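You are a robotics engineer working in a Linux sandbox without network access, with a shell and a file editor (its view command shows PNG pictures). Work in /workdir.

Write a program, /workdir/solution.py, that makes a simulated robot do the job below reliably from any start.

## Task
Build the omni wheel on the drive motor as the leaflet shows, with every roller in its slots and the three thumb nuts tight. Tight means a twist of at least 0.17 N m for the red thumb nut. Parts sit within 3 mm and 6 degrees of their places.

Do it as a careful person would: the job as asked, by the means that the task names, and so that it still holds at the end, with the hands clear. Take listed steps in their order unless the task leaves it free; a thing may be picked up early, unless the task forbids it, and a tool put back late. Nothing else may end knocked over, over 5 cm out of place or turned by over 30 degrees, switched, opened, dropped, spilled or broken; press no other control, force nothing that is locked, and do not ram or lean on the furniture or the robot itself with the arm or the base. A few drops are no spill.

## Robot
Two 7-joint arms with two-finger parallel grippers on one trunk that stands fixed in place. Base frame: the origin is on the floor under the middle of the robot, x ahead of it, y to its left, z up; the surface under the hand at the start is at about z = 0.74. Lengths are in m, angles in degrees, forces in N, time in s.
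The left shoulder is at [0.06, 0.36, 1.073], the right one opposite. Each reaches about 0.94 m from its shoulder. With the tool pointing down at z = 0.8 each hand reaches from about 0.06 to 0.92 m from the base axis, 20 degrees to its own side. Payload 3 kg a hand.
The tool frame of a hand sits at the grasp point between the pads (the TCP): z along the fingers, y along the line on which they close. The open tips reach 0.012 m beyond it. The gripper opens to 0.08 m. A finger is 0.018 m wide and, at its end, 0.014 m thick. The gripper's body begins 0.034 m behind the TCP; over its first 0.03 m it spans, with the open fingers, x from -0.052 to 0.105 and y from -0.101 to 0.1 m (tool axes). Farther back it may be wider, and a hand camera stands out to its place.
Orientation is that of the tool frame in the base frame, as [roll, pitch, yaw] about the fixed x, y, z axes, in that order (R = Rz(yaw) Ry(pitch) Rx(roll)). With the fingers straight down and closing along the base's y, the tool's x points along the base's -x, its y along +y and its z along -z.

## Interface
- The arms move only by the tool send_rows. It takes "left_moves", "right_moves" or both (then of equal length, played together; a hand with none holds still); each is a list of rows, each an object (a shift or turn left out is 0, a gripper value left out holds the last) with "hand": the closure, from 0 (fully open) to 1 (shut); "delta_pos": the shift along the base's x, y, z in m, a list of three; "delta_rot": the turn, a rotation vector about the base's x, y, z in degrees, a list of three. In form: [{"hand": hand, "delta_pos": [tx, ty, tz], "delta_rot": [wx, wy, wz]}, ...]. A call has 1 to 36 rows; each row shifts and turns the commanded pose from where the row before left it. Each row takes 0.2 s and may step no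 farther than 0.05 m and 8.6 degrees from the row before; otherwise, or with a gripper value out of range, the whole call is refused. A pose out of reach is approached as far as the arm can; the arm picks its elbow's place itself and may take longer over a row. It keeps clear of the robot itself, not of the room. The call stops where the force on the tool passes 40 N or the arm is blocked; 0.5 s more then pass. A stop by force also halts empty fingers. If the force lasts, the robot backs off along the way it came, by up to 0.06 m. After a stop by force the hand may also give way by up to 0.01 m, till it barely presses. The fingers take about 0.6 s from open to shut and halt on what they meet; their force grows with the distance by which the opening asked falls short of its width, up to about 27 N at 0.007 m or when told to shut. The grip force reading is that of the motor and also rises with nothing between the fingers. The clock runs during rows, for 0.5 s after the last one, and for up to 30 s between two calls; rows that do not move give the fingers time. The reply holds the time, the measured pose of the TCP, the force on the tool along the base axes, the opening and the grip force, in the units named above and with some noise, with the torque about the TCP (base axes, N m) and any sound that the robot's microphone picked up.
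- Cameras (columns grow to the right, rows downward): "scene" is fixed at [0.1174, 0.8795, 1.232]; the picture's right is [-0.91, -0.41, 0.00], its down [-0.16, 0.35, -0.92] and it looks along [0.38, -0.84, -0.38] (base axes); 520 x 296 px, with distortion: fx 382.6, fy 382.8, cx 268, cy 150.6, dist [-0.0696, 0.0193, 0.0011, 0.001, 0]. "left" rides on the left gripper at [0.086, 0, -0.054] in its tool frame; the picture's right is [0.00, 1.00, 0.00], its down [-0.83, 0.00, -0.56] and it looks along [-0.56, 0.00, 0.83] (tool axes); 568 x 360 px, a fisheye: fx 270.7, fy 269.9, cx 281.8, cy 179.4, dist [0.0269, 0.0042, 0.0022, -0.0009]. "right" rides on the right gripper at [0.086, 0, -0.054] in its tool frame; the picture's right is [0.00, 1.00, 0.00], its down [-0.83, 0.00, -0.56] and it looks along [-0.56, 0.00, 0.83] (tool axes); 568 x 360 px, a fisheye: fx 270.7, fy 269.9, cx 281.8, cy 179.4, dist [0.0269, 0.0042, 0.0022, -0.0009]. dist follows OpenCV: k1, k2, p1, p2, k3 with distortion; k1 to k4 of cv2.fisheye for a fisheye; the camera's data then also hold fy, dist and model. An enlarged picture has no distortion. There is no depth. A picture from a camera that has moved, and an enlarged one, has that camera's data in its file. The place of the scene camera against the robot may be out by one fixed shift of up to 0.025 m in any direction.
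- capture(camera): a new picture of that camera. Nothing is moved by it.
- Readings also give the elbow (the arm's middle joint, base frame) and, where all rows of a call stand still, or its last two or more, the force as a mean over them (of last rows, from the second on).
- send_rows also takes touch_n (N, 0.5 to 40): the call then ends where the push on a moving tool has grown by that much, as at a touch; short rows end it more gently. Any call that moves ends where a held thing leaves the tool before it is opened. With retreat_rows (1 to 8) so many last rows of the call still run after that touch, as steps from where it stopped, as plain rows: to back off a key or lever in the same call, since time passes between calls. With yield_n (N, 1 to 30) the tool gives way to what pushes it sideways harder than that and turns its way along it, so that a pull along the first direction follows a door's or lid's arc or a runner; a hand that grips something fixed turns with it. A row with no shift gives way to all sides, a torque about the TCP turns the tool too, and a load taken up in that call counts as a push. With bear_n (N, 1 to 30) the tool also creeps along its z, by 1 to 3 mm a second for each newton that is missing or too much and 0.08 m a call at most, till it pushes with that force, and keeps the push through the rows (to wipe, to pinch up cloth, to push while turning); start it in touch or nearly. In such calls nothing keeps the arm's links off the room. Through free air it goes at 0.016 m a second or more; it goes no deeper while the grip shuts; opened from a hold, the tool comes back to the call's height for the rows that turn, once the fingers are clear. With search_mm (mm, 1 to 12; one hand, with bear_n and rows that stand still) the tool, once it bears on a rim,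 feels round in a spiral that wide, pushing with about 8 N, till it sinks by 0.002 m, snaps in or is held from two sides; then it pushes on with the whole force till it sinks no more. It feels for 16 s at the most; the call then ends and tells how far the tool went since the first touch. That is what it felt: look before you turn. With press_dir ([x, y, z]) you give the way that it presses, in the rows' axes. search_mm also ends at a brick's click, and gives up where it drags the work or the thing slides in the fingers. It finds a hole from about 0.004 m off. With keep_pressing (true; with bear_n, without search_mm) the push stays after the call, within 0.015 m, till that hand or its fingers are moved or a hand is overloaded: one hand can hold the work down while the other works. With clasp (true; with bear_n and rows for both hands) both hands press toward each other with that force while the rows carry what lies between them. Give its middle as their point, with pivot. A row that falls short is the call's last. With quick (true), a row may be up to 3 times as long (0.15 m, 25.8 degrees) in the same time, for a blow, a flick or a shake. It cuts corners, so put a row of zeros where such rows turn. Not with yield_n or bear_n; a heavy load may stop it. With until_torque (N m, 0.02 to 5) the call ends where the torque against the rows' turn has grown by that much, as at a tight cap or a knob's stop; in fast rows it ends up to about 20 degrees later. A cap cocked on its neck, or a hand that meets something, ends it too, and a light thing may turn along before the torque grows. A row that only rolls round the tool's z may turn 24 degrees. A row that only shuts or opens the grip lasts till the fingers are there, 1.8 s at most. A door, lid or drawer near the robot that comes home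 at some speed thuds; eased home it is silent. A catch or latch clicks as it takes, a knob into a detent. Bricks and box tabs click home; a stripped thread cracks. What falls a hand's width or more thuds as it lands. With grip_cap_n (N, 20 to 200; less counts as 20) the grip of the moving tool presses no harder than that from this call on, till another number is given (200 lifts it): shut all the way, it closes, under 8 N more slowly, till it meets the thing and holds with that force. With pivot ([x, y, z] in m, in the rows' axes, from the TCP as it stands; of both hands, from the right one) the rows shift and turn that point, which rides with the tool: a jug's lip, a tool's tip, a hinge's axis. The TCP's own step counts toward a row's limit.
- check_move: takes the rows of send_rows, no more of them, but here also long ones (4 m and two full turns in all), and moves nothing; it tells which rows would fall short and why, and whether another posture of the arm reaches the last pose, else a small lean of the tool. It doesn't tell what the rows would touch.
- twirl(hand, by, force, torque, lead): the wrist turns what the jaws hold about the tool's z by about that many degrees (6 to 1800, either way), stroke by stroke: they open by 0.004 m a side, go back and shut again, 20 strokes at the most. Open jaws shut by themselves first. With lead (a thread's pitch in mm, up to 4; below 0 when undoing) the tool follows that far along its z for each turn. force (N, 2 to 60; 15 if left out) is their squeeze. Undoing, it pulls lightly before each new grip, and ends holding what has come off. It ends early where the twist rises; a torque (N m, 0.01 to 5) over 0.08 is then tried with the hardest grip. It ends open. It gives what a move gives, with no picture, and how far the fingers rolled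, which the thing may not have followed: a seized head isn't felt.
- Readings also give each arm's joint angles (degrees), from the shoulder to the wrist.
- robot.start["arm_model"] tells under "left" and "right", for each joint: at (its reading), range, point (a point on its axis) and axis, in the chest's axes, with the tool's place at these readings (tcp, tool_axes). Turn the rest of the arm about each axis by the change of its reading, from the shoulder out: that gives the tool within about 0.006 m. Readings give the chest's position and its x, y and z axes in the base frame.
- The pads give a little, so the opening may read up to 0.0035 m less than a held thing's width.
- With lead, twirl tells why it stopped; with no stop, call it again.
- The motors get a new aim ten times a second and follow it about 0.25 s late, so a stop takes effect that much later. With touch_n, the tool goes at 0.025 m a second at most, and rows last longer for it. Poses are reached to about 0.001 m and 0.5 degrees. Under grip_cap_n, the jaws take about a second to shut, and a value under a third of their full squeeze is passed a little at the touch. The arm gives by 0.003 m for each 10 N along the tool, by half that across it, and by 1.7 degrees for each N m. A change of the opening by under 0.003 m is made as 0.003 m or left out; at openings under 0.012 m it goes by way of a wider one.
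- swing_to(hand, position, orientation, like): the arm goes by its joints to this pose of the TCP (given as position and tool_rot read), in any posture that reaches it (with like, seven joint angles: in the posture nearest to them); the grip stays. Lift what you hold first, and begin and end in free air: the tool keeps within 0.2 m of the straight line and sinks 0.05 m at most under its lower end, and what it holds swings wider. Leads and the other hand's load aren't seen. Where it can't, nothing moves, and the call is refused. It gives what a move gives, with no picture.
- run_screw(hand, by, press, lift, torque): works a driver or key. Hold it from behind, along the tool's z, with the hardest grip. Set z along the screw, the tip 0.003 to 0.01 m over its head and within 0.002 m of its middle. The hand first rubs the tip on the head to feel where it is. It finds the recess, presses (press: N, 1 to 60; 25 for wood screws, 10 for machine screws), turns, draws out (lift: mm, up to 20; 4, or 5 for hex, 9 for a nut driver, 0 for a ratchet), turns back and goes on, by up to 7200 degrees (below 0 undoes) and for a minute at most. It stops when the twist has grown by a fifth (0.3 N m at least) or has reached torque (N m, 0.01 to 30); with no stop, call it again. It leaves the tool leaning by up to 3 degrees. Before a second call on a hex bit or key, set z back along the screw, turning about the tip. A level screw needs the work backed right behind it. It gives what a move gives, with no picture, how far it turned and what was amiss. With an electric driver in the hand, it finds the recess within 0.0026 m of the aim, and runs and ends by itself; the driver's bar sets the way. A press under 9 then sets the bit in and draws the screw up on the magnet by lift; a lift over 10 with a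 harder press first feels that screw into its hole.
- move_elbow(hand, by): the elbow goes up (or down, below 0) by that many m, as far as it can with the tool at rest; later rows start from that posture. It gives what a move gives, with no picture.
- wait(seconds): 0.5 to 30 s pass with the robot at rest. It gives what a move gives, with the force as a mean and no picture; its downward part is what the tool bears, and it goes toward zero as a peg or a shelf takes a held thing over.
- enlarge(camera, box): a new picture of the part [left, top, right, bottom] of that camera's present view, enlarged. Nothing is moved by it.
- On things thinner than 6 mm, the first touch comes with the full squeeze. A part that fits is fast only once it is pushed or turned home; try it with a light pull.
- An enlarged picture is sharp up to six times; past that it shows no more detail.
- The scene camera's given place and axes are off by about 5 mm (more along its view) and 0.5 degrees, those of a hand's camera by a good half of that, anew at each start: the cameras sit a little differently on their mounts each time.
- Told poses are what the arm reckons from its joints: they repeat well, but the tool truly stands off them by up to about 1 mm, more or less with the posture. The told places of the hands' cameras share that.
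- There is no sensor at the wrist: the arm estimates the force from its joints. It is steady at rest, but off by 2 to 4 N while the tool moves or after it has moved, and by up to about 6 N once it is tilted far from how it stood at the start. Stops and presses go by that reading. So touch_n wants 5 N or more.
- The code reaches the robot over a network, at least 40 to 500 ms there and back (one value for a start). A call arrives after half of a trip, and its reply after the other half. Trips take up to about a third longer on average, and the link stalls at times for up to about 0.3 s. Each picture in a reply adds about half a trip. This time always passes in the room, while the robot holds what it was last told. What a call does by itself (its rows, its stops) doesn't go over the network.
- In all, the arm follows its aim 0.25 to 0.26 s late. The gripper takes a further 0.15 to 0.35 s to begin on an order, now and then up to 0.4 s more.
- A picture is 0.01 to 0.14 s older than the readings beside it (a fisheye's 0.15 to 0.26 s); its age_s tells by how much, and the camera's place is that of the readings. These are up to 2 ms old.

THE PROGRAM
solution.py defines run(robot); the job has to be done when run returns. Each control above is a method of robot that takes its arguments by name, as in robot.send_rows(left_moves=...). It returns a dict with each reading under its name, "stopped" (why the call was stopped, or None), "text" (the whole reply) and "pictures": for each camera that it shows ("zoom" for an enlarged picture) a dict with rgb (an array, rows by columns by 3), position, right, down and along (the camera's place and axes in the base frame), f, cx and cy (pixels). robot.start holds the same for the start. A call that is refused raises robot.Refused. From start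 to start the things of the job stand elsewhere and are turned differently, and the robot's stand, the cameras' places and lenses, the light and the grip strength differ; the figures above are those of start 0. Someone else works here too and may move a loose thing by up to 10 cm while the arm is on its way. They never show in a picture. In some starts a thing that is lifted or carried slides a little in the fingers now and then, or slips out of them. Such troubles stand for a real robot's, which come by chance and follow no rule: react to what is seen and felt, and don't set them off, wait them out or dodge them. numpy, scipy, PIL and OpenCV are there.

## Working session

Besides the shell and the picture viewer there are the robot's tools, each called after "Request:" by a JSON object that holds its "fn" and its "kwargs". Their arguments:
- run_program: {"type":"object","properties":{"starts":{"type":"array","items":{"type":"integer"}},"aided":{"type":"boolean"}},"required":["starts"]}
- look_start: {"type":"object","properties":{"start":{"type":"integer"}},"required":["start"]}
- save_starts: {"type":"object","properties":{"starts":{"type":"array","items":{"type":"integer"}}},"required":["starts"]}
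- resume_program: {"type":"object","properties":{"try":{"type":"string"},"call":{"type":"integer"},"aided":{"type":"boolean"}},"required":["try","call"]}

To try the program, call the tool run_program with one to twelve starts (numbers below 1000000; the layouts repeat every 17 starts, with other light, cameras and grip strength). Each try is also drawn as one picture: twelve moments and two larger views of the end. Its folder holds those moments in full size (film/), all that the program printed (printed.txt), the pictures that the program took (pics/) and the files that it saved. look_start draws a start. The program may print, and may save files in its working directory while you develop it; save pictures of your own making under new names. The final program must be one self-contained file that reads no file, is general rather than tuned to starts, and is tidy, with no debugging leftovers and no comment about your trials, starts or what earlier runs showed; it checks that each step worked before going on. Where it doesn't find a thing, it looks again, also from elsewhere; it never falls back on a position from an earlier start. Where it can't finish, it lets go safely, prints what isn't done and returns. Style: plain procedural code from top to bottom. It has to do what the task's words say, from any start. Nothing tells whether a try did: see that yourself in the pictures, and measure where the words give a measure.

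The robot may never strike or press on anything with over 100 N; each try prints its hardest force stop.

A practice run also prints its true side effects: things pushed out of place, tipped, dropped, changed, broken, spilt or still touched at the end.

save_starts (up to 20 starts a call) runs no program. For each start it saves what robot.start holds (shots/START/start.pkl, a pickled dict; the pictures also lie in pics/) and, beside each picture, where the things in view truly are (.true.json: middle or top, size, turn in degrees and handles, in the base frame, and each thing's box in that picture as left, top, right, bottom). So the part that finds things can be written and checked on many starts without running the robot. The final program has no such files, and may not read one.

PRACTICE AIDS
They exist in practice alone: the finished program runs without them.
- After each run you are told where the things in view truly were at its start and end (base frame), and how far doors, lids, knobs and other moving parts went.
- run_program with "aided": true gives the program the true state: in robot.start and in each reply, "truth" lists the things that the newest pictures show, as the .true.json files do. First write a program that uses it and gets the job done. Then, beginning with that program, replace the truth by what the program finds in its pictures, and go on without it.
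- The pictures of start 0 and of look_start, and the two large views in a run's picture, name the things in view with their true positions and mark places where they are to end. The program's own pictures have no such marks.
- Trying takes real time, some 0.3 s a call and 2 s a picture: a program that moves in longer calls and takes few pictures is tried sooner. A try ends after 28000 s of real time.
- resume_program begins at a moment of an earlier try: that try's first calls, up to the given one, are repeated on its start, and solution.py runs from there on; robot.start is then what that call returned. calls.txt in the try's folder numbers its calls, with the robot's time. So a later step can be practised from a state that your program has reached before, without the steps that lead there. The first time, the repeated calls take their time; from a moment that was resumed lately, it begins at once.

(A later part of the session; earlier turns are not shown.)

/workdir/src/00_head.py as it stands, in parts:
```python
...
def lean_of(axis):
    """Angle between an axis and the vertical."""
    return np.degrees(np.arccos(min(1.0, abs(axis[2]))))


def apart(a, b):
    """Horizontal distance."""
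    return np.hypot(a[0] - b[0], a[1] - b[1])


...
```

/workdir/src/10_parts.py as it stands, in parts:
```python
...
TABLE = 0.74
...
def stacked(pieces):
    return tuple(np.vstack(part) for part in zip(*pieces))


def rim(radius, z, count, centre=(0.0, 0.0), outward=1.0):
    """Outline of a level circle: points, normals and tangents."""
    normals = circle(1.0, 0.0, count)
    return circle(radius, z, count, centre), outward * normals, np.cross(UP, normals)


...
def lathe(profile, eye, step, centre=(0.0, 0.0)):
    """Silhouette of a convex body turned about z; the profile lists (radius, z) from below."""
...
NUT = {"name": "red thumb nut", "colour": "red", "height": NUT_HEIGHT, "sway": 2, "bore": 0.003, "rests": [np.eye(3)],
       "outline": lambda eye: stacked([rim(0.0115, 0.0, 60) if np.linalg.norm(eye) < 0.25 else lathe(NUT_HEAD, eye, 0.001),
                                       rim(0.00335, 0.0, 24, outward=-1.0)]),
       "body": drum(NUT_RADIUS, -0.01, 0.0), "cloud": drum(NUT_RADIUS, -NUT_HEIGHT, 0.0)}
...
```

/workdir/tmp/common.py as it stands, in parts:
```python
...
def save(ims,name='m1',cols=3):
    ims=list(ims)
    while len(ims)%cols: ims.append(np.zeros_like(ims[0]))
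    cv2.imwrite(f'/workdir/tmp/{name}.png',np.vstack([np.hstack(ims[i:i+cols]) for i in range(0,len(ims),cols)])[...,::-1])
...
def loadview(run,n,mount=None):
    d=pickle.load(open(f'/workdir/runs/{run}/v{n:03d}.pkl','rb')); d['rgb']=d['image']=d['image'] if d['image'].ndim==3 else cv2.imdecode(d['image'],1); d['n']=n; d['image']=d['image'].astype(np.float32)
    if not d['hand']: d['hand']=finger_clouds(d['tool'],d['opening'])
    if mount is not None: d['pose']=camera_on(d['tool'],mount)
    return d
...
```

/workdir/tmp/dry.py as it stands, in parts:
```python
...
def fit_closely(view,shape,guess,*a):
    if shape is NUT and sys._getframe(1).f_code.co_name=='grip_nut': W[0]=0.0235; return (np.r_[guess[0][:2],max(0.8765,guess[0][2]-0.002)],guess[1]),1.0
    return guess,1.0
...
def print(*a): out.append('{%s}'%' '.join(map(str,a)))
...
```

```bash
cd /workdir; tail -32 runs/019_start26/log.txt | cut -c1-200; cat tmp/sh.py | head -50; cat tmp/common.py
```

```text
1527.4 c1134   fit v190 red thumb nut q=0.86 [-0.8 -0.2  7.7] mm [-0.4 -0.1  0. ] deg
1535.5 c1138   fit v191 clamp ring q=1.00 [0.8 0.3 0.1] mm [-0.3  0.1  0. ] deg
1535.5 c1138   fit v191 red thumb nut q=0.85 [0.3 1.  9.4] mm [-1.   1.9  0. ] deg
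1535.5 c1138   fit v191 red thumb nut q=0.83 [-1.  -1.5  8.7] mm [ 2.6 -0.  -0. ] deg
1535.5 c1138   fit v191 red thumb nut q=0.80 [ 1.7 -1.3  8.9] mm [ 1.2 -1.4 -0. ] deg
1553.1 c1147   fit v192 clamp ring q=0.97 [-1.4 -0.5 -0.3] mm [ 0.4 -0.3  0.1] deg
1553.1 c1147   fit v192 red thumb nut q=0.77 [-0.7 -0.1  0.5] mm [ 4.3 -4.5  0.1] deg
1553.1 c1147   fit v192 red thumb nut q=0.77 [-3.8 -2.   9.7] mm [-1.9 -0.1  0. ] deg
1553.1 c1147   fit v192 red thumb nut q=0.81 [-1.  -1.7  8.2] mm [ 1.9 -0.3 -0. ] deg
1553.1 c1147 TROUBLE Trying again: a red thumb nut is not in its place
1553.1 c1147 CHECK_WHEEL
1558.5 c1151   fit v193 clamp ring q=0.97 [ 0.   0.4 -0.4] mm [ 0.  -0.3  0.1] deg
1558.5 c1151   fit v193 red thumb nut q=0.75 [-2.4  1.8  6.9] mm [-1.2 -1.7  0. ] deg
1558.5 c1151   fit v193 red thumb nut q=0.77 [-1.   0.1  0.2] mm [ 0.9 -3.3  0. ] deg
1558.5 c1151   fit v193 red thumb nut q=0.82 [-1.1  0.   7.8] mm [-0.  -0.2  0. ] deg
1564.6 c1155   fit v194 clamp ring q=1.00 [ 0.5 -0.6 -0.7] mm [-0.   0.1 -0.1] deg
1564.6 c1155   fit v194 red thumb nut q=0.94 [-0.6 -0.1 -3.4] mm [ 0.2 -0.3  0. ] deg
1564.6 c1155   fit v194 red thumb nut q=0.79 [-1.2 -0.1 -1. ] mm [ 3.2  1.3 -0. ] deg
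1569.6 c1159   fit v195 clamp ring q=0.97 [ 0.6  0.8 -0.7] mm [-0.2  0.1  0. ] deg
1569.6 c1159   fit v195 red thumb nut q=0.90 [0.6 0.7 8.7] mm [-0.4  1.2  0. ] deg
1569.6 c1159 TROUBLE Trying again: a red thumb nut is not in its place
1569.6 c1159 CHECK_WHEEL
1574.1 c1163   fit v196 clamp ring q=0.98 [-0.3 -0.6 -0.8] mm [ 0.   0.1 -0. ] deg
1574.1 c1163   fit v196 red thumb nut q=0.93 [-0.6 -0.1 -3.6] mm [-0.1 -0.3  0. ] deg
1574.1 c1163   fit v196 red thumb nut q=0.85 [-0.9  0.5 -1.8] mm [ 3.9 -1.9  0. ] deg
1574.1 c1163   fit v196 red thumb nut q=0.76 [-1.1 -0.2 -1. ] mm [ 2.9  0.3 -0. ] deg
1580.3 c1167   fit v197 clamp ring q=0.97 [-0.9  0.4 -0.4] mm [-0.1 -0.3  0. ] deg
1580.3 c1167   fit v197 red thumb nut q=0.77 [-2.4  1.9  7.4] mm [-0.4 -1.7  0. ] deg
1588.8 c1171   fit v198 clamp ring q=0.99 [ 1.   0.3 -0.3] mm [-0.1  0.3 -0. ] deg
1588.8 c1171   fit v198 red thumb nut q=0.86 [-0.9 -0.3 -1. ] mm [-2.3  3.8  0.1] deg
1588.8 c1171 DONE [550.5  57.7 740. ] -77.7
1588.8 c1171 WITHDRAW
# usage: sh.py run n n n ... [-r raw] : views with fits overlaid
import sys,os
exec(open('/workdir/tmp/common.py').read())
args=[a for a in sys.argv[1:] if not a.startswith('-')]
SH={s['name']:s for s in SHAPES+(MOTOR,)}
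ims=[];run=None
for a in args:
    if not a.isdigit(): run=a; continue
    n=int(a); v=loadview(run,n); im=v['rgb'].copy()
    fn=f'/workdir/runs/{run}/f{n:03d}.pkl'
    if os.path.exists(fn) and '-r' not in sys.argv:
        f=open(fn,'rb')
        while True:
            try: name,g,p,q=pickle.load(f)
            except EOFError: break
            for pose,col in ((g,(0,255,0)),(p,(255,0,255))):
                if col[1] and '-g' not in sys.argv: continue
                pts=SH[name]['outline'](placed(inverse(pose),v['pose'][0]))[0]
                overlay(v,placed(pose,pts),im=im,col=col)
    cv2.putText(im,f'{run} v{n}',(5,18),0,0.55,(255,255,0),2); ims.append(im)
save(ims,'m1',min(3,len(ims)))
import glob,pickle,json,sys
src=''.join(open(f).read() for f in sorted(glob.glob('/workdir/src/*.py')))
exec(compile(src,'sol','exec'))
np.set_printoptions(precision=2,suppress=True,linewidth=200)
MR=np.array([[0,1,0],[-0.8265,0,-0.563],[-0.563,0,0.8265]]).T; _U,_,_V=np.linalg.svd(MR);MR=_U@_V
def oldview(d,m=np.zeros(6)):
    A=np.array([d['right'],d['down'],d['along']]).T; U,_,V=np.linalg.svd(A); Rt=U@V@MR.T
    tool=(d['tool'][0],Rt); m=np.array(m,float)
    return dict(rgb=d['rgb'],image=cv2.GaussianBlur(d['rgb'].astype(np.float32),(0,0),0.8),f=d['f'],centre=np.array([d['cx'],d['cy']]),tool=tool,
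       pose=compose(tool,(np.array([0.086,0,-0.0547])+m[:3]/1000,turn(np.radians(m[3:]))@MR)),hand=[])
def overlay(view,pts,sc=1,im=None,col=(255,0,255)):
    if im is None: im=cv2.resize(view['rgb'],None,fx=sc,fy=sc,interpolation=cv2.INTER_CUBIC)
    for q in project(view,pts): cv2.circle(im,tuple(np.round(np.clip(q+0.5,-999,2999)*sc*16-8).astype(int).tolist()),12,col,-1,cv2.LINE_AA,4)
    return im
def save(ims,name='m1',cols=3):
    ims=list(ims)
    while len(ims)%cols: ims.append(np.zeros_like(ims[0]))
    cv2.imwrite(f'/workdir/tmp/{name}.png',np.vstack([np.hstack(ims[i:i+cols]) for i in range(0,len(ims),cols)])[...,::-1])
def truth(s): 
    return json.load(open(f'/workdir/shots/{s}/pics/000_left.true.json'))['things']

def loadview(run,n,mount=None):
    d=pickle.load(open(f'/workdir/runs/{run}/v{n:03d}.pkl','rb')); d['rgb']=d['image']=d['image'] if d['image'].ndim==3 else cv2.imdecode(d['image'],1); d['n']=n; d['image']=d['image'].astype(np.float32)
    if not d['hand']: d['hand']=finger_clouds(d['tool'],d['opening'])
    if mount is not None: d['pose']=camera_on(d['tool'],mount)
    return d
def runtruth(run): return pickle.load(open(f'/workdir/runs/{run}/truth.pkl','rb'))
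S9=[1,2,3,6,9,10,11,12,13,14]
```

```bash
cd /workdir; python3 tmp/sh.py -r 019_start26 191 192 197; python3 - <<'E'
import cv2
a=cv2.imread('/workdir/tmp/m1.png');print(a.shape)
E
cp tmp/m1.png tmp/m2.png; python3 tmp/sh.py 019_start26 191 192 197; python3 - <<'E'
import cv2,numpy as np
a=cv2.imread('/workdir/tmp/m1.png');b=cv2.imread('/workdir/tmp/m2.png')
cv2.imwrite('/workdir/tmp/m1.png',np.vstack([b,a]))
E
```

```text
(568, 1704, 3)
```

View /workdir/tmp/m1.png

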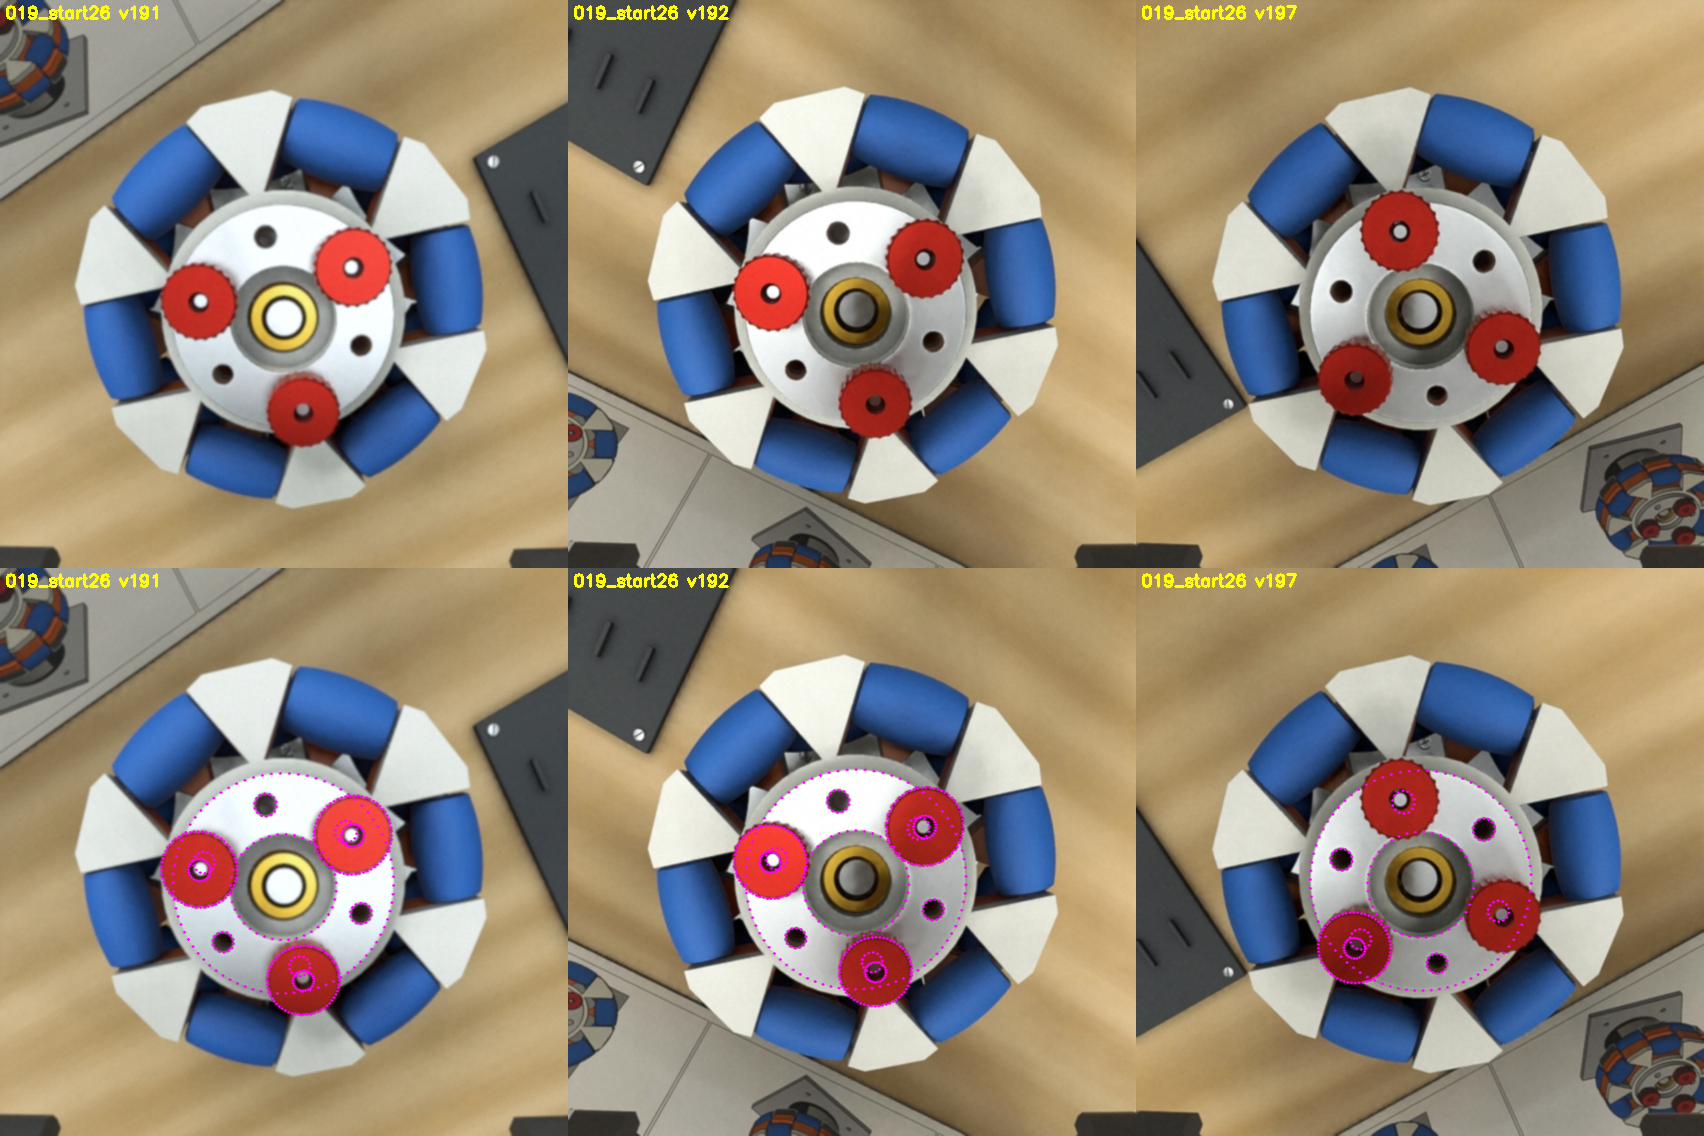

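```bash
cd /workdir; cat > tmp/nutfit.py <<'E'
exec(open('/workdir/tmp/common.py').read())
import os
rows=[]
def variant(kind,R=0.0125):
    head=[(0,-0.01),(R,-0.01),(R,-0.001),(0.0115,0.0),(0,0.0)]
    return dict(NUT,outline=lambda eye: stacked([rim(0.0115,0.0,60) if kind=='rim' else lathe(head,eye,0.001), rim(0.00335,0.0,24,outward=-1.0)]))
V=[variant('rim'),variant('lathe'),variant('lathe',0.0122)]
for run in ('019_start17','019_start20','019_start22','019_start26'):
    for fn in sorted(glob.glob(f'/workdir/runs/{run}/f*.pkl')):
        n=int(os.path.basename(fn)[1:4]); f=open(fn,'rb'); v=None
        while True:
            try: name,g,p,q=pickle.load(f)
            except EOFError: break
            if name!='red thumb nut': continue
            if v is None: v=loadview(run,n)
            d=np.linalg.norm(g[0]-v['pose'][0])
            if d<0.105 and n%6: continue
            out=[]
            for sh in V:
                pp,qq=fit_closely(v,sh,g,(0.002,0.003,3,3),0.004)
                out+= [apart(pp[0],g[0])*1000,(pp[0][2]-g[0][2])*1000,lean_of(pp[1][:,2]),qq]
            rows.append([int(run[-2:]),n,d*1000,(g[0][2]-TABLE)*1000]+out)
rows=np.array(rows); np.save('/workdir/tmp/nutfit.npy',rows)
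for lo,hi in ((0,105),(105,135),(135,165),(165,250),(250,900)):
    for tag,m in (('table',rows[:,3]<30),('wheel',rows[:,3]>100)):
        r=rows[(rows[:,2]>=lo)&(rows[:,2]<hi)&m]
        if len(r):
            print(lo,hi,tag,len(r))
            for k in range(3): 
                a=r[:,4+4*k:8+4*k]; print('    mean',a.mean(0),'min',a.min(0),'max',a.max(0))
E
python3 tmp/nutfit.py
```

```text
0 105 wheel 25
    mean [ 0.23 -0.3   0.37  0.98] min [ 0.01 -0.81  0.07  0.94] max [0.91 0.8  1.99 1.  ]
    mean [ 0.33 -0.19  0.48  0.91] min [ 0.03 -0.91  0.03  0.88] max [0.9  0.74 1.95 0.97]
    mean [1.54 0.7  1.19 0.89] min [1.08 0.08 0.46 0.79] max [2.12 1.63 2.61 0.97]
105 135 table 14
    mean [ 0.56 -0.19  0.54  0.9 ] min [ 0.03 -7.44  0.06  0.02] max [2.35 0.87 3.08 1.  ]
    mean [ 0.58 -0.1   0.76  0.82] min [ 0.1  -7.3   0.24  0.02] max [2.19 1.06 3.14 0.94]
    mean [1.58 1.45 1.51 0.78] min [ 0.69 -5.33  0.82  0.02] max [2.76 3.39 3.38 0.93]
105 135 wheel 59
    mean [ 0.38 -0.23  0.25  0.97] min [ 0.04 -1.84  0.13  0.93] max [1.71 1.09 0.6  1.  ]
    mean [ 0.5  -0.14  0.45  0.89] min [ 0.06 -1.82  0.13  0.79] max [2.76 1.22 1.33 0.96]
    mean [1.61 1.05 1.12 0.86] min [ 0.31 -0.86  0.15  0.75] max [3.49 2.57 1.9  0.97]
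135 165 wheel 7
    mean [1.01 0.05 0.24 0.93] min [ 0.26 -0.5   0.07  0.88] max [1.99 0.63 0.68 0.96]
    mean [0.99 0.25 0.76 0.85] min [ 0.24 -0.31  0.56  0.77] max [1.6  1.01 0.93 0.88]
    mean [1.84 2.28 1.35 0.82] min [0.94 1.64 0.93 0.78] max [2.96 2.7  1.77 0.86]
165 250 table 15
    mean [1.03 0.05 1.3  0.88] min [ 0.06 -1.63  0.4   0.69] max [2.06 6.56 3.44 1.  ]
    mean [ 1.06 -0.6   0.95  0.78] min [ 0.19 -2.46  0.54  0.71] max [2.17 0.   1.33 0.91]
    mean [1.36 2.04 1.18 0.75] min [ 0.49 -2.43  0.25  0.63] max [2.23 3.63 4.41 0.89]
165 250 wheel 99
    mean [1.58 4.95 1.86 0.82] min [ 0.1  -3.58  0.14  0.68] max [ 4.27 10.22  6.38  0.94]
    mean [ 1.05 -3.79  1.7   0.9 ] min [ 0.16 -6.05  0.05  0.77] max [2.17 0.54 7.41 1.  ]
    mean [0.94 0.28 1.8  0.89] min [ 0.15 -2.16  0.03  0.68] max [ 2.09  2.77 10.79  1.  ]
```

```bash
cd /workdir; for d in runs/01[5-9]*; do [ -f $d/log.txt ] && { echo $d; awk '/PICK brass/{p=1} /PICK.*(grey|roller|nut)/{p=0} p' $d/log.txt | grep -E "PICK|TOUCH|lowered" | cut -c1-150; }; done
```

```text
runs/015_start1
runs/016_start1
runs/017_start1
runs/018_start1
runs/019_start17
  94.8 c54 PICK brass bush right cost 1.69 [ 368.  -183.3  784.8] d 141 lean 15 yaw 31 w 0.0248 [ 30.  13.   0. 153.  -2.  29.   1.]
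 132.1 c77   feel TOUCH [-0.2  0.3 26.8] mm [-0.3 -0.1 -0.1] deg F [-1.3, 0.2, -1.2]
 138.1 c79   feel TOUCH [ 0.3  0.9 22.2] mm [-0.2 -0.5  0.2] deg F [-0.2, 3.7, -2.8]
 143.9 c81   feel TOUCH [ 0.4  0.2 14.9] mm [ 0.4 -0.   0.3] deg F [4.4, 3.3, -9.1]
 149.7 c83   feel TOUCH [-0.4 -0.5  9.6] mm [0.  0.3 0.1] deg F [3.1, 2.4, -6.8]
 149.7 c83   lowered load-seat [-0.4 -0.5  9.6] mm [0.  0.3 0.1] deg held [-0.3 -0.1  0.8] mm [-0.7 -0.2  4.1] deg
 164.3 c95   lowered load-seat [-0.1 -0.6 30. ] mm [-0.1 -0.3 -0.2] deg held [-0.1 -0.   0.9] mm [-0.1  0.9  4.2] deg
runs/019_start20
  88.1 c50 PICK brass bush right cost 1.92 [312.4 324.6 784.6] d 340 lean 0 yaw 72 w 0.0248 [70. 54.  0. 79. -0. 48. -3.]
  97.8 c52 PICK brass bush right cost 1.97 [312.4 324.6 784.6] d 340 lean 0 yaw 27 w 0.0248 [70. 54.  0. 79. -0. 48. 42.]
  97.8 c52 PICK brass bush right cost 1.97 [312.4 324.6 784.6] d 340 lean 0 yaw 117 w 0.0248 [ 70.  54.   0.  79.  -0.  48. -48.]
  97.8 c52 PICK brass bush right cost 2.02 [312.4 324.6 784.6] d 340 lean 0 yaw -18 w 0.0248 [70. 54.  0. 79. -0. 48. 87.]
  97.8 c52 PICK brass bush right cost 2.02 [312.4 324.6 784.6] d 340 lean 0 yaw 162 w 0.0248 [ 70.  54.   0.  79.  -0.  48. -93.]
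  97.8 c52 PICK brass bush right cost 2.07 [312.4 324.6 784.6] d 340 lean 0 yaw -153 w 0.0248 [  70.   54.    0.   79.   -0.   48. -138.]
  97.8 c52 PICK brass bush right cost 2.12 [312.4 324.6 784.6] d 340 lean 0 yaw -108 w 0.0248 [  70.   54.    0.   79.   -0.   48. -183.]
  97.8 c52 PICK brass bush right cost 2.22 [312.4 324.6 784.6] d 340 lean 15 yaw -3 w 0.0248 [67. 58.  0. 71. 16. 59. 60.]
 130.7 c74   feel TOUCH [-0.1 -0.3 26.8] mm [-0.2  0.1  0.1] deg F [2.0, 3.4, -0.1]
 136.5 c76   feel TOUCH [-0.2  0.7 25.9] mm [-0.3  0.1 -0.3] deg F [2.9, 3.1, -0.9]
 142.3 c78   feel TOUCH [-0.8  0.6 20.1] mm [ 0.1 -0.2 -0.1] deg F [1.5, 6.2, -4.3]
 148.0 c80   feel TOUCH [-0.9  0.3 16.9] mm [-0.1  0.  -0.1] deg F [1.5, 5.7, -2.7]
 148.0 c80   lowered load-seat [-0.9  0.3 16.9] mm [-0.1  0.  -0.1] deg held [-1.3  0.   1.7] mm [0.  0.3 0.3] deg
 163.1 c92   lowered load-seat [-0.4 -0.3 27.7] mm [-0.2  0.3  0.2] deg held [-2.2  0.1  2.4] mm [1.7 1.3 1.3] deg
runs/019_start22
 147.9 c76 PICK brass bush right cost 1.39 [300.5 117.7 785.5] d 135 lean 0 yaw 32 w 0.0248 [ 63.  28.   0. 129.  -0.  24.  31.]
 180.5 c98   lowered load-seat [-0.1 -0.2 30.1] mm [-0.1  0.3 -0.2] deg held [-1.9 -0.   1.3] mm [-0.3  0.1  2.1] deg
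runs/019_start26
  91.9 c50 PICK brass bush right cost 1.64 [393.2  97.5 784.3] d 162 lean 1 yaw 59 w 0.0248 [ 54.  31.   0. 123.  -1.  26.  -4.]
 131.7 c75   lowered load-seat [ 0.1  0.1 29.8] mm [-0.3 -0.1 -0.2] deg held [-0.5 -0.5  1.3] mm [-1.2  0.1  2.9] deg
```

```bash
cd /workdir; for d in runs/019*; do echo $d; awk '/PICK white/{p=1} /PICK clamp/{p=0} p' $d/log.txt | grep -vE "roller|feel  " | cut -c1-150; done
```

```text
runs/019_start17
 711.5 c554 PICK white star plate left cost 3.23 [547.9 358.6 748.5] d 432 lean 0 yaw 15 w 0.072 [ -1.  31.   0. 130.  -0.  19.  14.]
 718.3 c558   fit v95 white star plate q=1.00 [-0.9 -1.8  0.1] mm [ 0.1  0.  -0.2] deg
 721.3 c561   fit v96 white star plate q=1.00 [ 0.4 -0.4  0.1] mm [ 0. -0.  0.] deg
 727.2 c565   shut 0.0686 31.6 [0.4, -0.2, -1.1]
 733.8 c570   fit v97 white star plate q=1.00 [-0.1 -0.6 -0.1] mm [-0.2 -0.  -0.1] deg
 736.3 c573   fit v98 white star plate q=1.00 [-0. -0. -0.] mm [ 0.  0. -0.] deg
 743.0 c578   lowered load-seat [-0.4  0.   9.2] mm [0.1 0.2 0.1] deg held [-0.4 -0.4 -0. ] mm [-0.1  0.   0.1] deg
 747.4 c583   fit v99 white star plate q=1.00 [-0.1 -0.1  3.5] mm [ 3.1 -0.2  0.4] deg
 747.4 c583 TROUBLE Trying again: the white star plate is not seen in its place
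 747.4 c583 SEAT_PLATE
 750.9 c587   fit v100 white star plate q=1.00 [-0.1  0.   3.5] mm [ 3.  -0.   0.2] deg
 750.9 c587 PRESS_HOME
 756.8 c590   feel TOUCH [ 0.5 -0.7 10.4] mm [ 0.3 -0.3  0. ] deg F [0.2, -0.8, 0.6]
 756.8 c590 WIGGLE
 762.6 c592   feel TOUCH [-1.   0.1  5.1] mm [0.1 0.1 0.1] deg F [1.5, -0.3, -0.7]
 762.6 c592 WIGGLE
 768.4 c594   feel TOUCH [0.7 0.8 5. ] mm [ 0.1  0.1 -0.1] deg F [1.3, -0.9, 0.1]
 773.4 c599   fit v101 white star plate q=0.99 [-0.7 -0.5 -0.1] mm [0.2 0.4 0.9] deg
 773.4 c599 CHECK_WHEEL
 776.6 c603   fit v102 white star plate q=0.99 [-0.7 -0.5 -0.2] mm [0.2 0.3 0.9] deg
runs/019_start20
 733.6 c562 PICK white star plate left cost 3.29 [418.7 460.7 747.7] d 446 lean 0 yaw 23 w 0.072 [-17.  22.   0. 152.  -2.   6.   8.]
 741.1 c566   fit v101 white star plate q=1.00 [ 1.2 -1.9  0.4] mm [0.1 0.2 0.1] deg
 744.1 c569   fit v102 white star plate q=1.00 [ 0.1 -0.5 -0.2] mm [ 0. -0.  0.] deg
 750.6 c574   shut 0.0694 20.9 [1.0, -1.7, 0.8]
 753.3 c576   ! send_rows stopped in row 4 (left hand): the held thing left the tool; the commanded pose is now the measured one | 
 753.3 c576 TROUBLE Trying again: the white star plate slipped out of the fingers
 755.1 c577 SEARCH
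 759.2 c581 note v103 lacking [] loose 5
 759.2 c581 CHECK_WHEEL
 765.0 c585   fit v104 orange star plate q=0.96 [ 0.  -0.2 -0.5] mm [ 0.3  0.5 -0. ] deg
 765.0 c585 PICK white star plate left cost 2.76 [424.4 462.1 747.8] d 447 lean 10 yaw 22 w 0.072 [-16.  23.   0. 144.   3.  23.   3.]
 772.2 c589   fit v105 white star plate q=1.00 [ 0.7 -0.3  0.2] mm [0.3 0.  0.1] deg
 775.0 c592   fit v106 white star plate q=1.00 [ 0.1 -0.2  0.1] mm [ 0.1 -0.1 -0. ] deg
 781.5 c597   shut 0.0698 20.7 [0.3, -1.8, -0.9]
 787.7 c602   fit v107 white star plate q=0.98 [-0.4 -1.5  0.2] mm [ 0.2  0.1 -0.1] deg
 789.9 c605   fit v108 white star plate q=0.97 [-0. -0.  0.] mm [ 0. -0.  0.] deg
 795.5 c610   lowered load-seat [ 0.1 -0.4  7.8] mm [0.1 0.  0.2] deg held [-0.4 -0.8 -0.1] mm [-0.4  0.1  0. ] deg
 800.1 c615   fit v109 white star plate q=1.00 [0.4 0.  3.2] mm [-2.   1.4  0.2] deg
 800.1 c615 TROUBLE Trying again: the white star plate is not seen in its place
 800.1 c615 SEAT_PLATE
 803.5 c619   fit v110 white star plate q=1.00 [0.6 0.1 2.9] mm [-2.   1.6  0.1] deg
 803.5 c619 PRESS_HOME
 809.8 c622   feel TOUCH [ 0.4 -0.2  6. ] mm [0. 0. 0.] deg F [2.9, -0.8, -0.7]
 809.8 c622 WIGGLE
 815.5 c624   feel TOUCH [ 1.  -0.7  5.9] mm [ 0.   0.1 -0.3] deg F [1.9, -1.8, 0.4]
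 815.5 c624 WIGGLE
 821.3 c626   feel TOUCH [ 0.8 -0.9  6. ] mm [-0.   0.1 -0. ] deg F [2.5, -0.8, 1.1]
 826.4 c631   fit v111 white star plate q=1.00 [-0.2 -0.4 -0.3] mm [0.4 0.1 0.2] deg
 826.4 c631 CHECK_WHEEL
 829.5 c635   fit v112 white star plate q=1.00 [-0.2 -0.4 -0.3] mm [0.4 0.1 0.1] deg
runs/019_start22
 821.4 c590 PICK white star plate left cost 3.31 [504.2 476.1 747.7] d 427 lean 0 yaw 0 w 0.072 [-14.  29.   0. 136.   1.  15. -14.]
 829.8 c594   fit v106 white star plate q=1.00 [0.3 2.  0.5] mm [ 0.2 -0.2 -0.1] deg
 833.0 c597   fit v107 white star plate q=1.00 [ 0.1 -0.1  0.1] mm [ 0.  -0.1  0. ] deg
 840.2 c602   shut 0.0692 27.0 [-1.4, 0.0, 0.2]
 846.6 c607   fit v108 white star plate q=0.98 [-0.9  0.5  0. ] mm [-0.  -0.1 -0.3] deg
 849.1 c610   fit v109 white star plate q=1.00 [ 0. -0. -0.] mm [ 0. -0. -0.] deg
 855.3 c615   lowered load-seat [0.1 0.3 8.8] mm [ 0.1 -0.2 -0.1] deg held [ 0.3  0.3 -0.1] mm [-0.1  0.1  0.3] deg
 860.3 c620   fit v110 white star plate q=1.00 [0.7 0.2 3.5] mm [-2.4  1.4 -0. ] deg
 860.3 c620 TROUBLE Trying again: the white star plate is not seen in its place
 860.3 c620 SEAT_PLATE
 864.0 c624   fit v111 white star plate q=1.00 [0.6 0.1 3.5] mm [-2.4  1.5  0. ] deg
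 864.0 c624 PRESS_HOME
 870.2 c627   feel TOUCH [ 0.4  0.1 10.3] mm [0. 0. 0.] deg F [0.4, -0.5, 0.7]
 870.2 c627 WIGGLE
 876.2 c629   feel TOUCH [-0.1 -0.2  5.7] mm [ 0.1 -0.   0.2] deg F [-0.8, -1.1, -0.4]
 876.2 c629 WIGGLE
 882.1 c631   feel TOUCH [ 0.3 -0.4  5.9] mm [ 0.2  0.  -0.1] deg F [-0.4, -1.0, 0.3]
 887.5 c636   fit v112 white star plate q=1.00 [ 0.6 -0.2  0.1] mm [-0.   0.2  0.5] deg
 887.5 c636 CHECK_WHEEL
 891.7 c640   fit v113 white star plate q=1.00 [ 0.6 -0.2  0.1] mm [-0.   0.2  0.5] deg
runs/019_start26
 782.4 c574 PICK white star plate left cost 3.57 [345.7 437.4 749.3] d 432 lean 10 yaw -13 w 0.072 [-15.  16.   0. 160. -21.  13.  -7.]
 791.0 c578   fit v104 white star plate q=0.99 [ 1.3 -0.8 -0.4] mm [ 0.1  0.7 -0. ] deg
 794.4 c581   fit v105 white star plate q=1.00 [ 0.4 -0.3 -0.2] mm [ 0.  -0.1  0. ] deg
 798.9 c583   shut 0.0691 41.1 [1.9, -1.8, -0.6]
 805.5 c588   fit v106 white star plate q=0.97 [ 0.  -0.4  0.7] mm [ 0.1  0.7 -0.4] deg
 808.0 c591   fit v107 white star plate q=0.97 [-0. -0.  0.] mm [0. 0. 0.] deg
 811.7 c593   lowered load-seat [-0.4 -0.2  7.8] mm [ 0.1 -0.2  0.3] deg held [-0.2 -0.5 -0.2] mm [ 0.4  0.3 -0. ] deg
 816.6 c598   fit v108 white star plate q=0.95 [-0.   0.2  0.9] mm [0.5 0.1 0.1] deg
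 816.6 c598 CHECK_WHEEL
 821.0 c602   fit v109 white star plate q=0.97 [-0.4  0.1  0.7] mm [ 0.4 -0.1  0.1] deg
```

```bash
cd /workdir; for d in runs/019_start2[026]; do echo $d; grep -B1 -A1 "refused" $d/log.txt | grep -v "brass" | grep -v refused | cut -c1-170; done; grep -h -i "refus" runs/019_start22/calls.txt | head -3 | cut -c1-400; python3 - <<'E'
import pickle
s=pickle.load(open('/workdir/shots/0/start.pkl','rb'))
print(s['arm_model']['right']['range'], s['arm_model']['right']['point'])
E
```

```text
runs/019_start20
--
 573.5 c432 PICK blue roller left cost 1.93 [ 304.3 -276.8  752.5] d 329 lean 0 yaw -30 w 0.038 [69. 48.  0. 94.  0. 39. 39.]
 573.5 c432 PICK blue roller left cost 2.00 [ 319.  -348.3  752.5] d 389 lean 0 yaw -101 w 0.038 [ 70.  61.   0.  68.   0.  51. -31.]
 573.5 c432 PICK blue roller left cost 2.12 [ 304.3 -276.8  752.5] d 329 lean 0 yaw 150 w 0.038 [  69.   48.    0.   93.    0.   39. -141.]
 573.5 c432 PICK blue roller left cost 2.29 [ 304.3 -276.8  752.5] d 329 lean 18 yaw -30 w 0.038 [66. 56.  0. 75. 12. 64. 30.]
--
 607.9 c460 PICK blue roller left cost 2.07 [ 319.  -348.3  752.5] d 388 lean 0 yaw -101 w 0.038 [ 70.  61.   0.  68.   0.  51. -31.]
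 609.6 c461 PICK blue roller left cost 2.45 [ 319.  -348.3  752.5] d 388 lean 18 yaw -101 w 0.038 [ 69.  54.   0.  86.  22.  26. -50.]
runs/019_start22
 609.5 c433 PICK blue roller left cost 2.15 [ 302.5 -328.1  752.5] d 403 lean 8 yaw -91 w 0.038 [ 70.  52.   0.  87.   5.  33. -25.]
 609.5 c433 PICK blue roller left cost 2.31 [ 302.5 -328.1  752.5] d 403 lean 26 yaw -91 w 0.038 [ 73.  50.   0.  96.  44.  11. -60.]
runs/019_start26
 223.1 c142 PICK grey star plate right cost 2.36 [340.8 228.5 752. ] d 270 lean 14 yaw 95 w 0.072 [ 67.  56.   0.  78.  -7.  59. -23.]
 224.9 c143 CHECK_WHEEL
--
 228.2 c147 PICK grey star plate right cost 2.38 [340.8 228.5 752. ] d 270 lean 14 yaw 155 w 0.072 [ 70.  46.   0.  98. -22.  39. -67.]
 230.3 c148 CHECK_WHEEL
[[-164.0, 164.0], [-99.0, 99.0], [-164.0, 164.0], [6.0, 174.0], [-164.0, 164.0], [-33.0, 179.0], [-209.0, 119.0]] [[0.06, -0.36, 0.0], [0.06, -0.36, 0.0], [-0.0646, -0.3774, 0.2899], [0.0088, -0.3591, 0.3226], [0.3559, -0.2853, 0.1541], [0.3559, -0.2853, 0.1541], [0.4422, -0.268, 0.0471]]
```

```bash
cd /workdir; grep -n -B8 -A10 "not seen well" runs/019_start17/log.txt | cut -c1-170; echo; cat runs/019*/log.txt | grep lowered | sed -E 's/.*held //' | awk '{gsub(/[][]/," "); if ($1*$1+$2*$2+$3*$3>6) print}' 
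```

```text
196- 618.5 c479   lowered load-seat [-0.8 -0.5  0.5] mm [-0.2  0.  -0.1] deg held [ 0.7 -0.  -0.5] mm [-0.1  0.2  0.3] deg
197- 623.6 c484   fit v82 blue roller q=0.80 [-1.  -0.1 -0.7] mm [-0.   0.   0.2] deg
198- 623.6 c484 PICK blue roller right cost 2.90 [ 304.2 -397.6  752.5] d 363 lean 30 yaw 26 w 0.038 [ -3.  13.   0. 161. -25.  35.  -5.]
199- 629.1 c488   fit v83 blue roller q=0.99 [-0.  -0.7 -0.4] mm [0.2 0.1 0.1] deg
200- 632.1 c491   fit v84 blue roller q=0.97 [ 0.2 -0.   0.1] mm [0.1 0.1 0.1] deg
201- 634.6 c492   feel  [ 0.3  0.4 -0.6] mm [ 0.2 -0.   0.1] deg F [-0.6, 2.8, -0.3]
202- 638.7 c496   shut 0.0367 32.3 [1.7, 3.3, -1.0]
203- 644.1 c501   fit v85 blue roller q=0.17 [-3.6 -2.1  5.4] mm [-3.3 -1.8 -4.7] deg
204: 644.1 c501 TROUBLE Trying again: the blue roller is not seen well in the fingers
205- 648.8 c505   fit v86 blue roller q=0.99 [-4.9  3.1 -4.1] mm [-1.5 -0.5 -1.1] deg
206- 648.8 c505   fit v86 orange star plate q=0.96 [-0.1 -0.3 -0.1] mm [ 0.   0.  -0.1] deg
207- 651.2 c508   fit v87 blue roller q=0.99 [-0.3  0.3  0.5] mm [-0.3 -1.2  0.6] deg
208- 652.8 c509   feel  [-0.3 -0.2  0.3] mm [ 0.2  0.5 -0.1] deg F [0.1, 1.4, -1.1]
209- 655.3 c511   feel  [ 0.5 -0.5 -0. ] mm [ 0.1  0.3 -0.1] deg F [0.1, 2.0, -1.5]
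210- 655.3 c511   lowered load-seat [ 0.4 -0.4  0. ] mm [ 0.1  0.3 -0.1] deg held [ 6.9 -0.1  3.3] mm [ 0.3 -2.4 -0.1] deg
211- 660.1 c516   fit v88 blue roller q=0.67 [ 0.5 -0.4 -0.9] mm [-0.6  0.3 -0.9] deg
212- 660.1 c516 PICK blue roller right cost 3.35 [ 265.7 -248.2  752.5] d 247 lean 30 yaw -1 w 0.038 [ 24.  12.   0. 163.  22.  35.   3.]
213- 664.7 c520   fit v89 blue roller q=0.91 [ 0.8 -0.5  1.1] mm [ 9.7 -0.6 -3.6] deg
214- 668.2 c523   fit v90 blue roller q=0.95 [ 0.2 -0.3 -0.2] mm [ 1.8 -0.1 -0.2] deg

  3.  -0.  -0.8  mm   0.1 -0.2  0.4  deg
  2.9 -0.  -0.7  mm   0.3 -0.1  0.1  deg
  2.3 -0.  -0.9  mm  -0.   0.   0.2  deg
  6.9 -0.1  3.3  mm   0.3 -2.4 -0.1  deg
 -2.2  0.1  2.4  mm  1.7 1.3 1.3  deg
 -2.5 -0.   0.4  mm   0.5 -0.1 -0.5  deg
 2.  0.1 3.6  mm  -0.9  0.1  0.   deg
 3.  0.  0.2  mm  -0.1  0.1  0.4  deg
  3.  -0.1  2.9  mm   1.4 -0.4  0.7  deg
 -7.6  0.1  2.2  mm  -0.3  0.3  0.4  deg
  7.4 -0.1  4.9  mm   0.6  1.7 -0.1  deg
  2.6 -0.5  0.1  mm  -0.1  0.4  0.1  deg
  2.9 -0.4 -0.3  mm  -0.2 -0.1 -0.1  deg
 -2.8 -0.4 -0.3  mm   0.4 -0.1 -0.5  deg
 -3.4 -0.5  0.4  mm   0.2 -0.1 -0.1  deg
```

```bash
cd /workdir; for d in runs/019*; do ls -l --time-style=full-iso $d/v000.pkl $d/log.txt $d/calls.txt | awk '{print $7,$9}'; done; cat runs/019_start17/printed.txt | head; ls runs/019_start17 | grep -v pkl; du -sh runs; df -h /workdir | tail -1; tail -3 runs/019_start17/calls.txt | cut -c1-300; grep -h "left the tool" runs/*/log.txt runs/*/printed.txt | head
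```

```text
00:00:00.000000000 runs/019_start17/calls.txt
13:26:57.063226198 runs/019_start17/log.txt
12:26:56.985996193 runs/019_start17/v000.pkl
00:00:00.000000000 runs/019_start20/calls.txt
13:29:43.623218718 runs/019_start20/log.txt
12:26:53.816565856 runs/019_start20/v000.pkl
00:00:00.000000000 runs/019_start22/calls.txt
13:32:16.543211850 runs/019_start22/log.txt
12:26:55.191387954 runs/019_start22/v000.pkl
00:00:00.000000000 runs/019_start26/calls.txt
13:25:01.083231406 runs/019_start26/log.txt
12:26:52.550462398 runs/019_start26/v000.pkl
calls.txt
film
film.png
log.txt
pics
printed.txt
solution.py
1.3G	runs
/dev/vda        252G  2.7G   79G   4% /
1127 1456.2 s swing_to
1128 1458.6 s swing_to
1129 1460.4 s swing_to
 753.3 c576   ! send_rows stopped in row 4 (left hand): the held thing left the tool; the commanded pose is now the measured one | 
```

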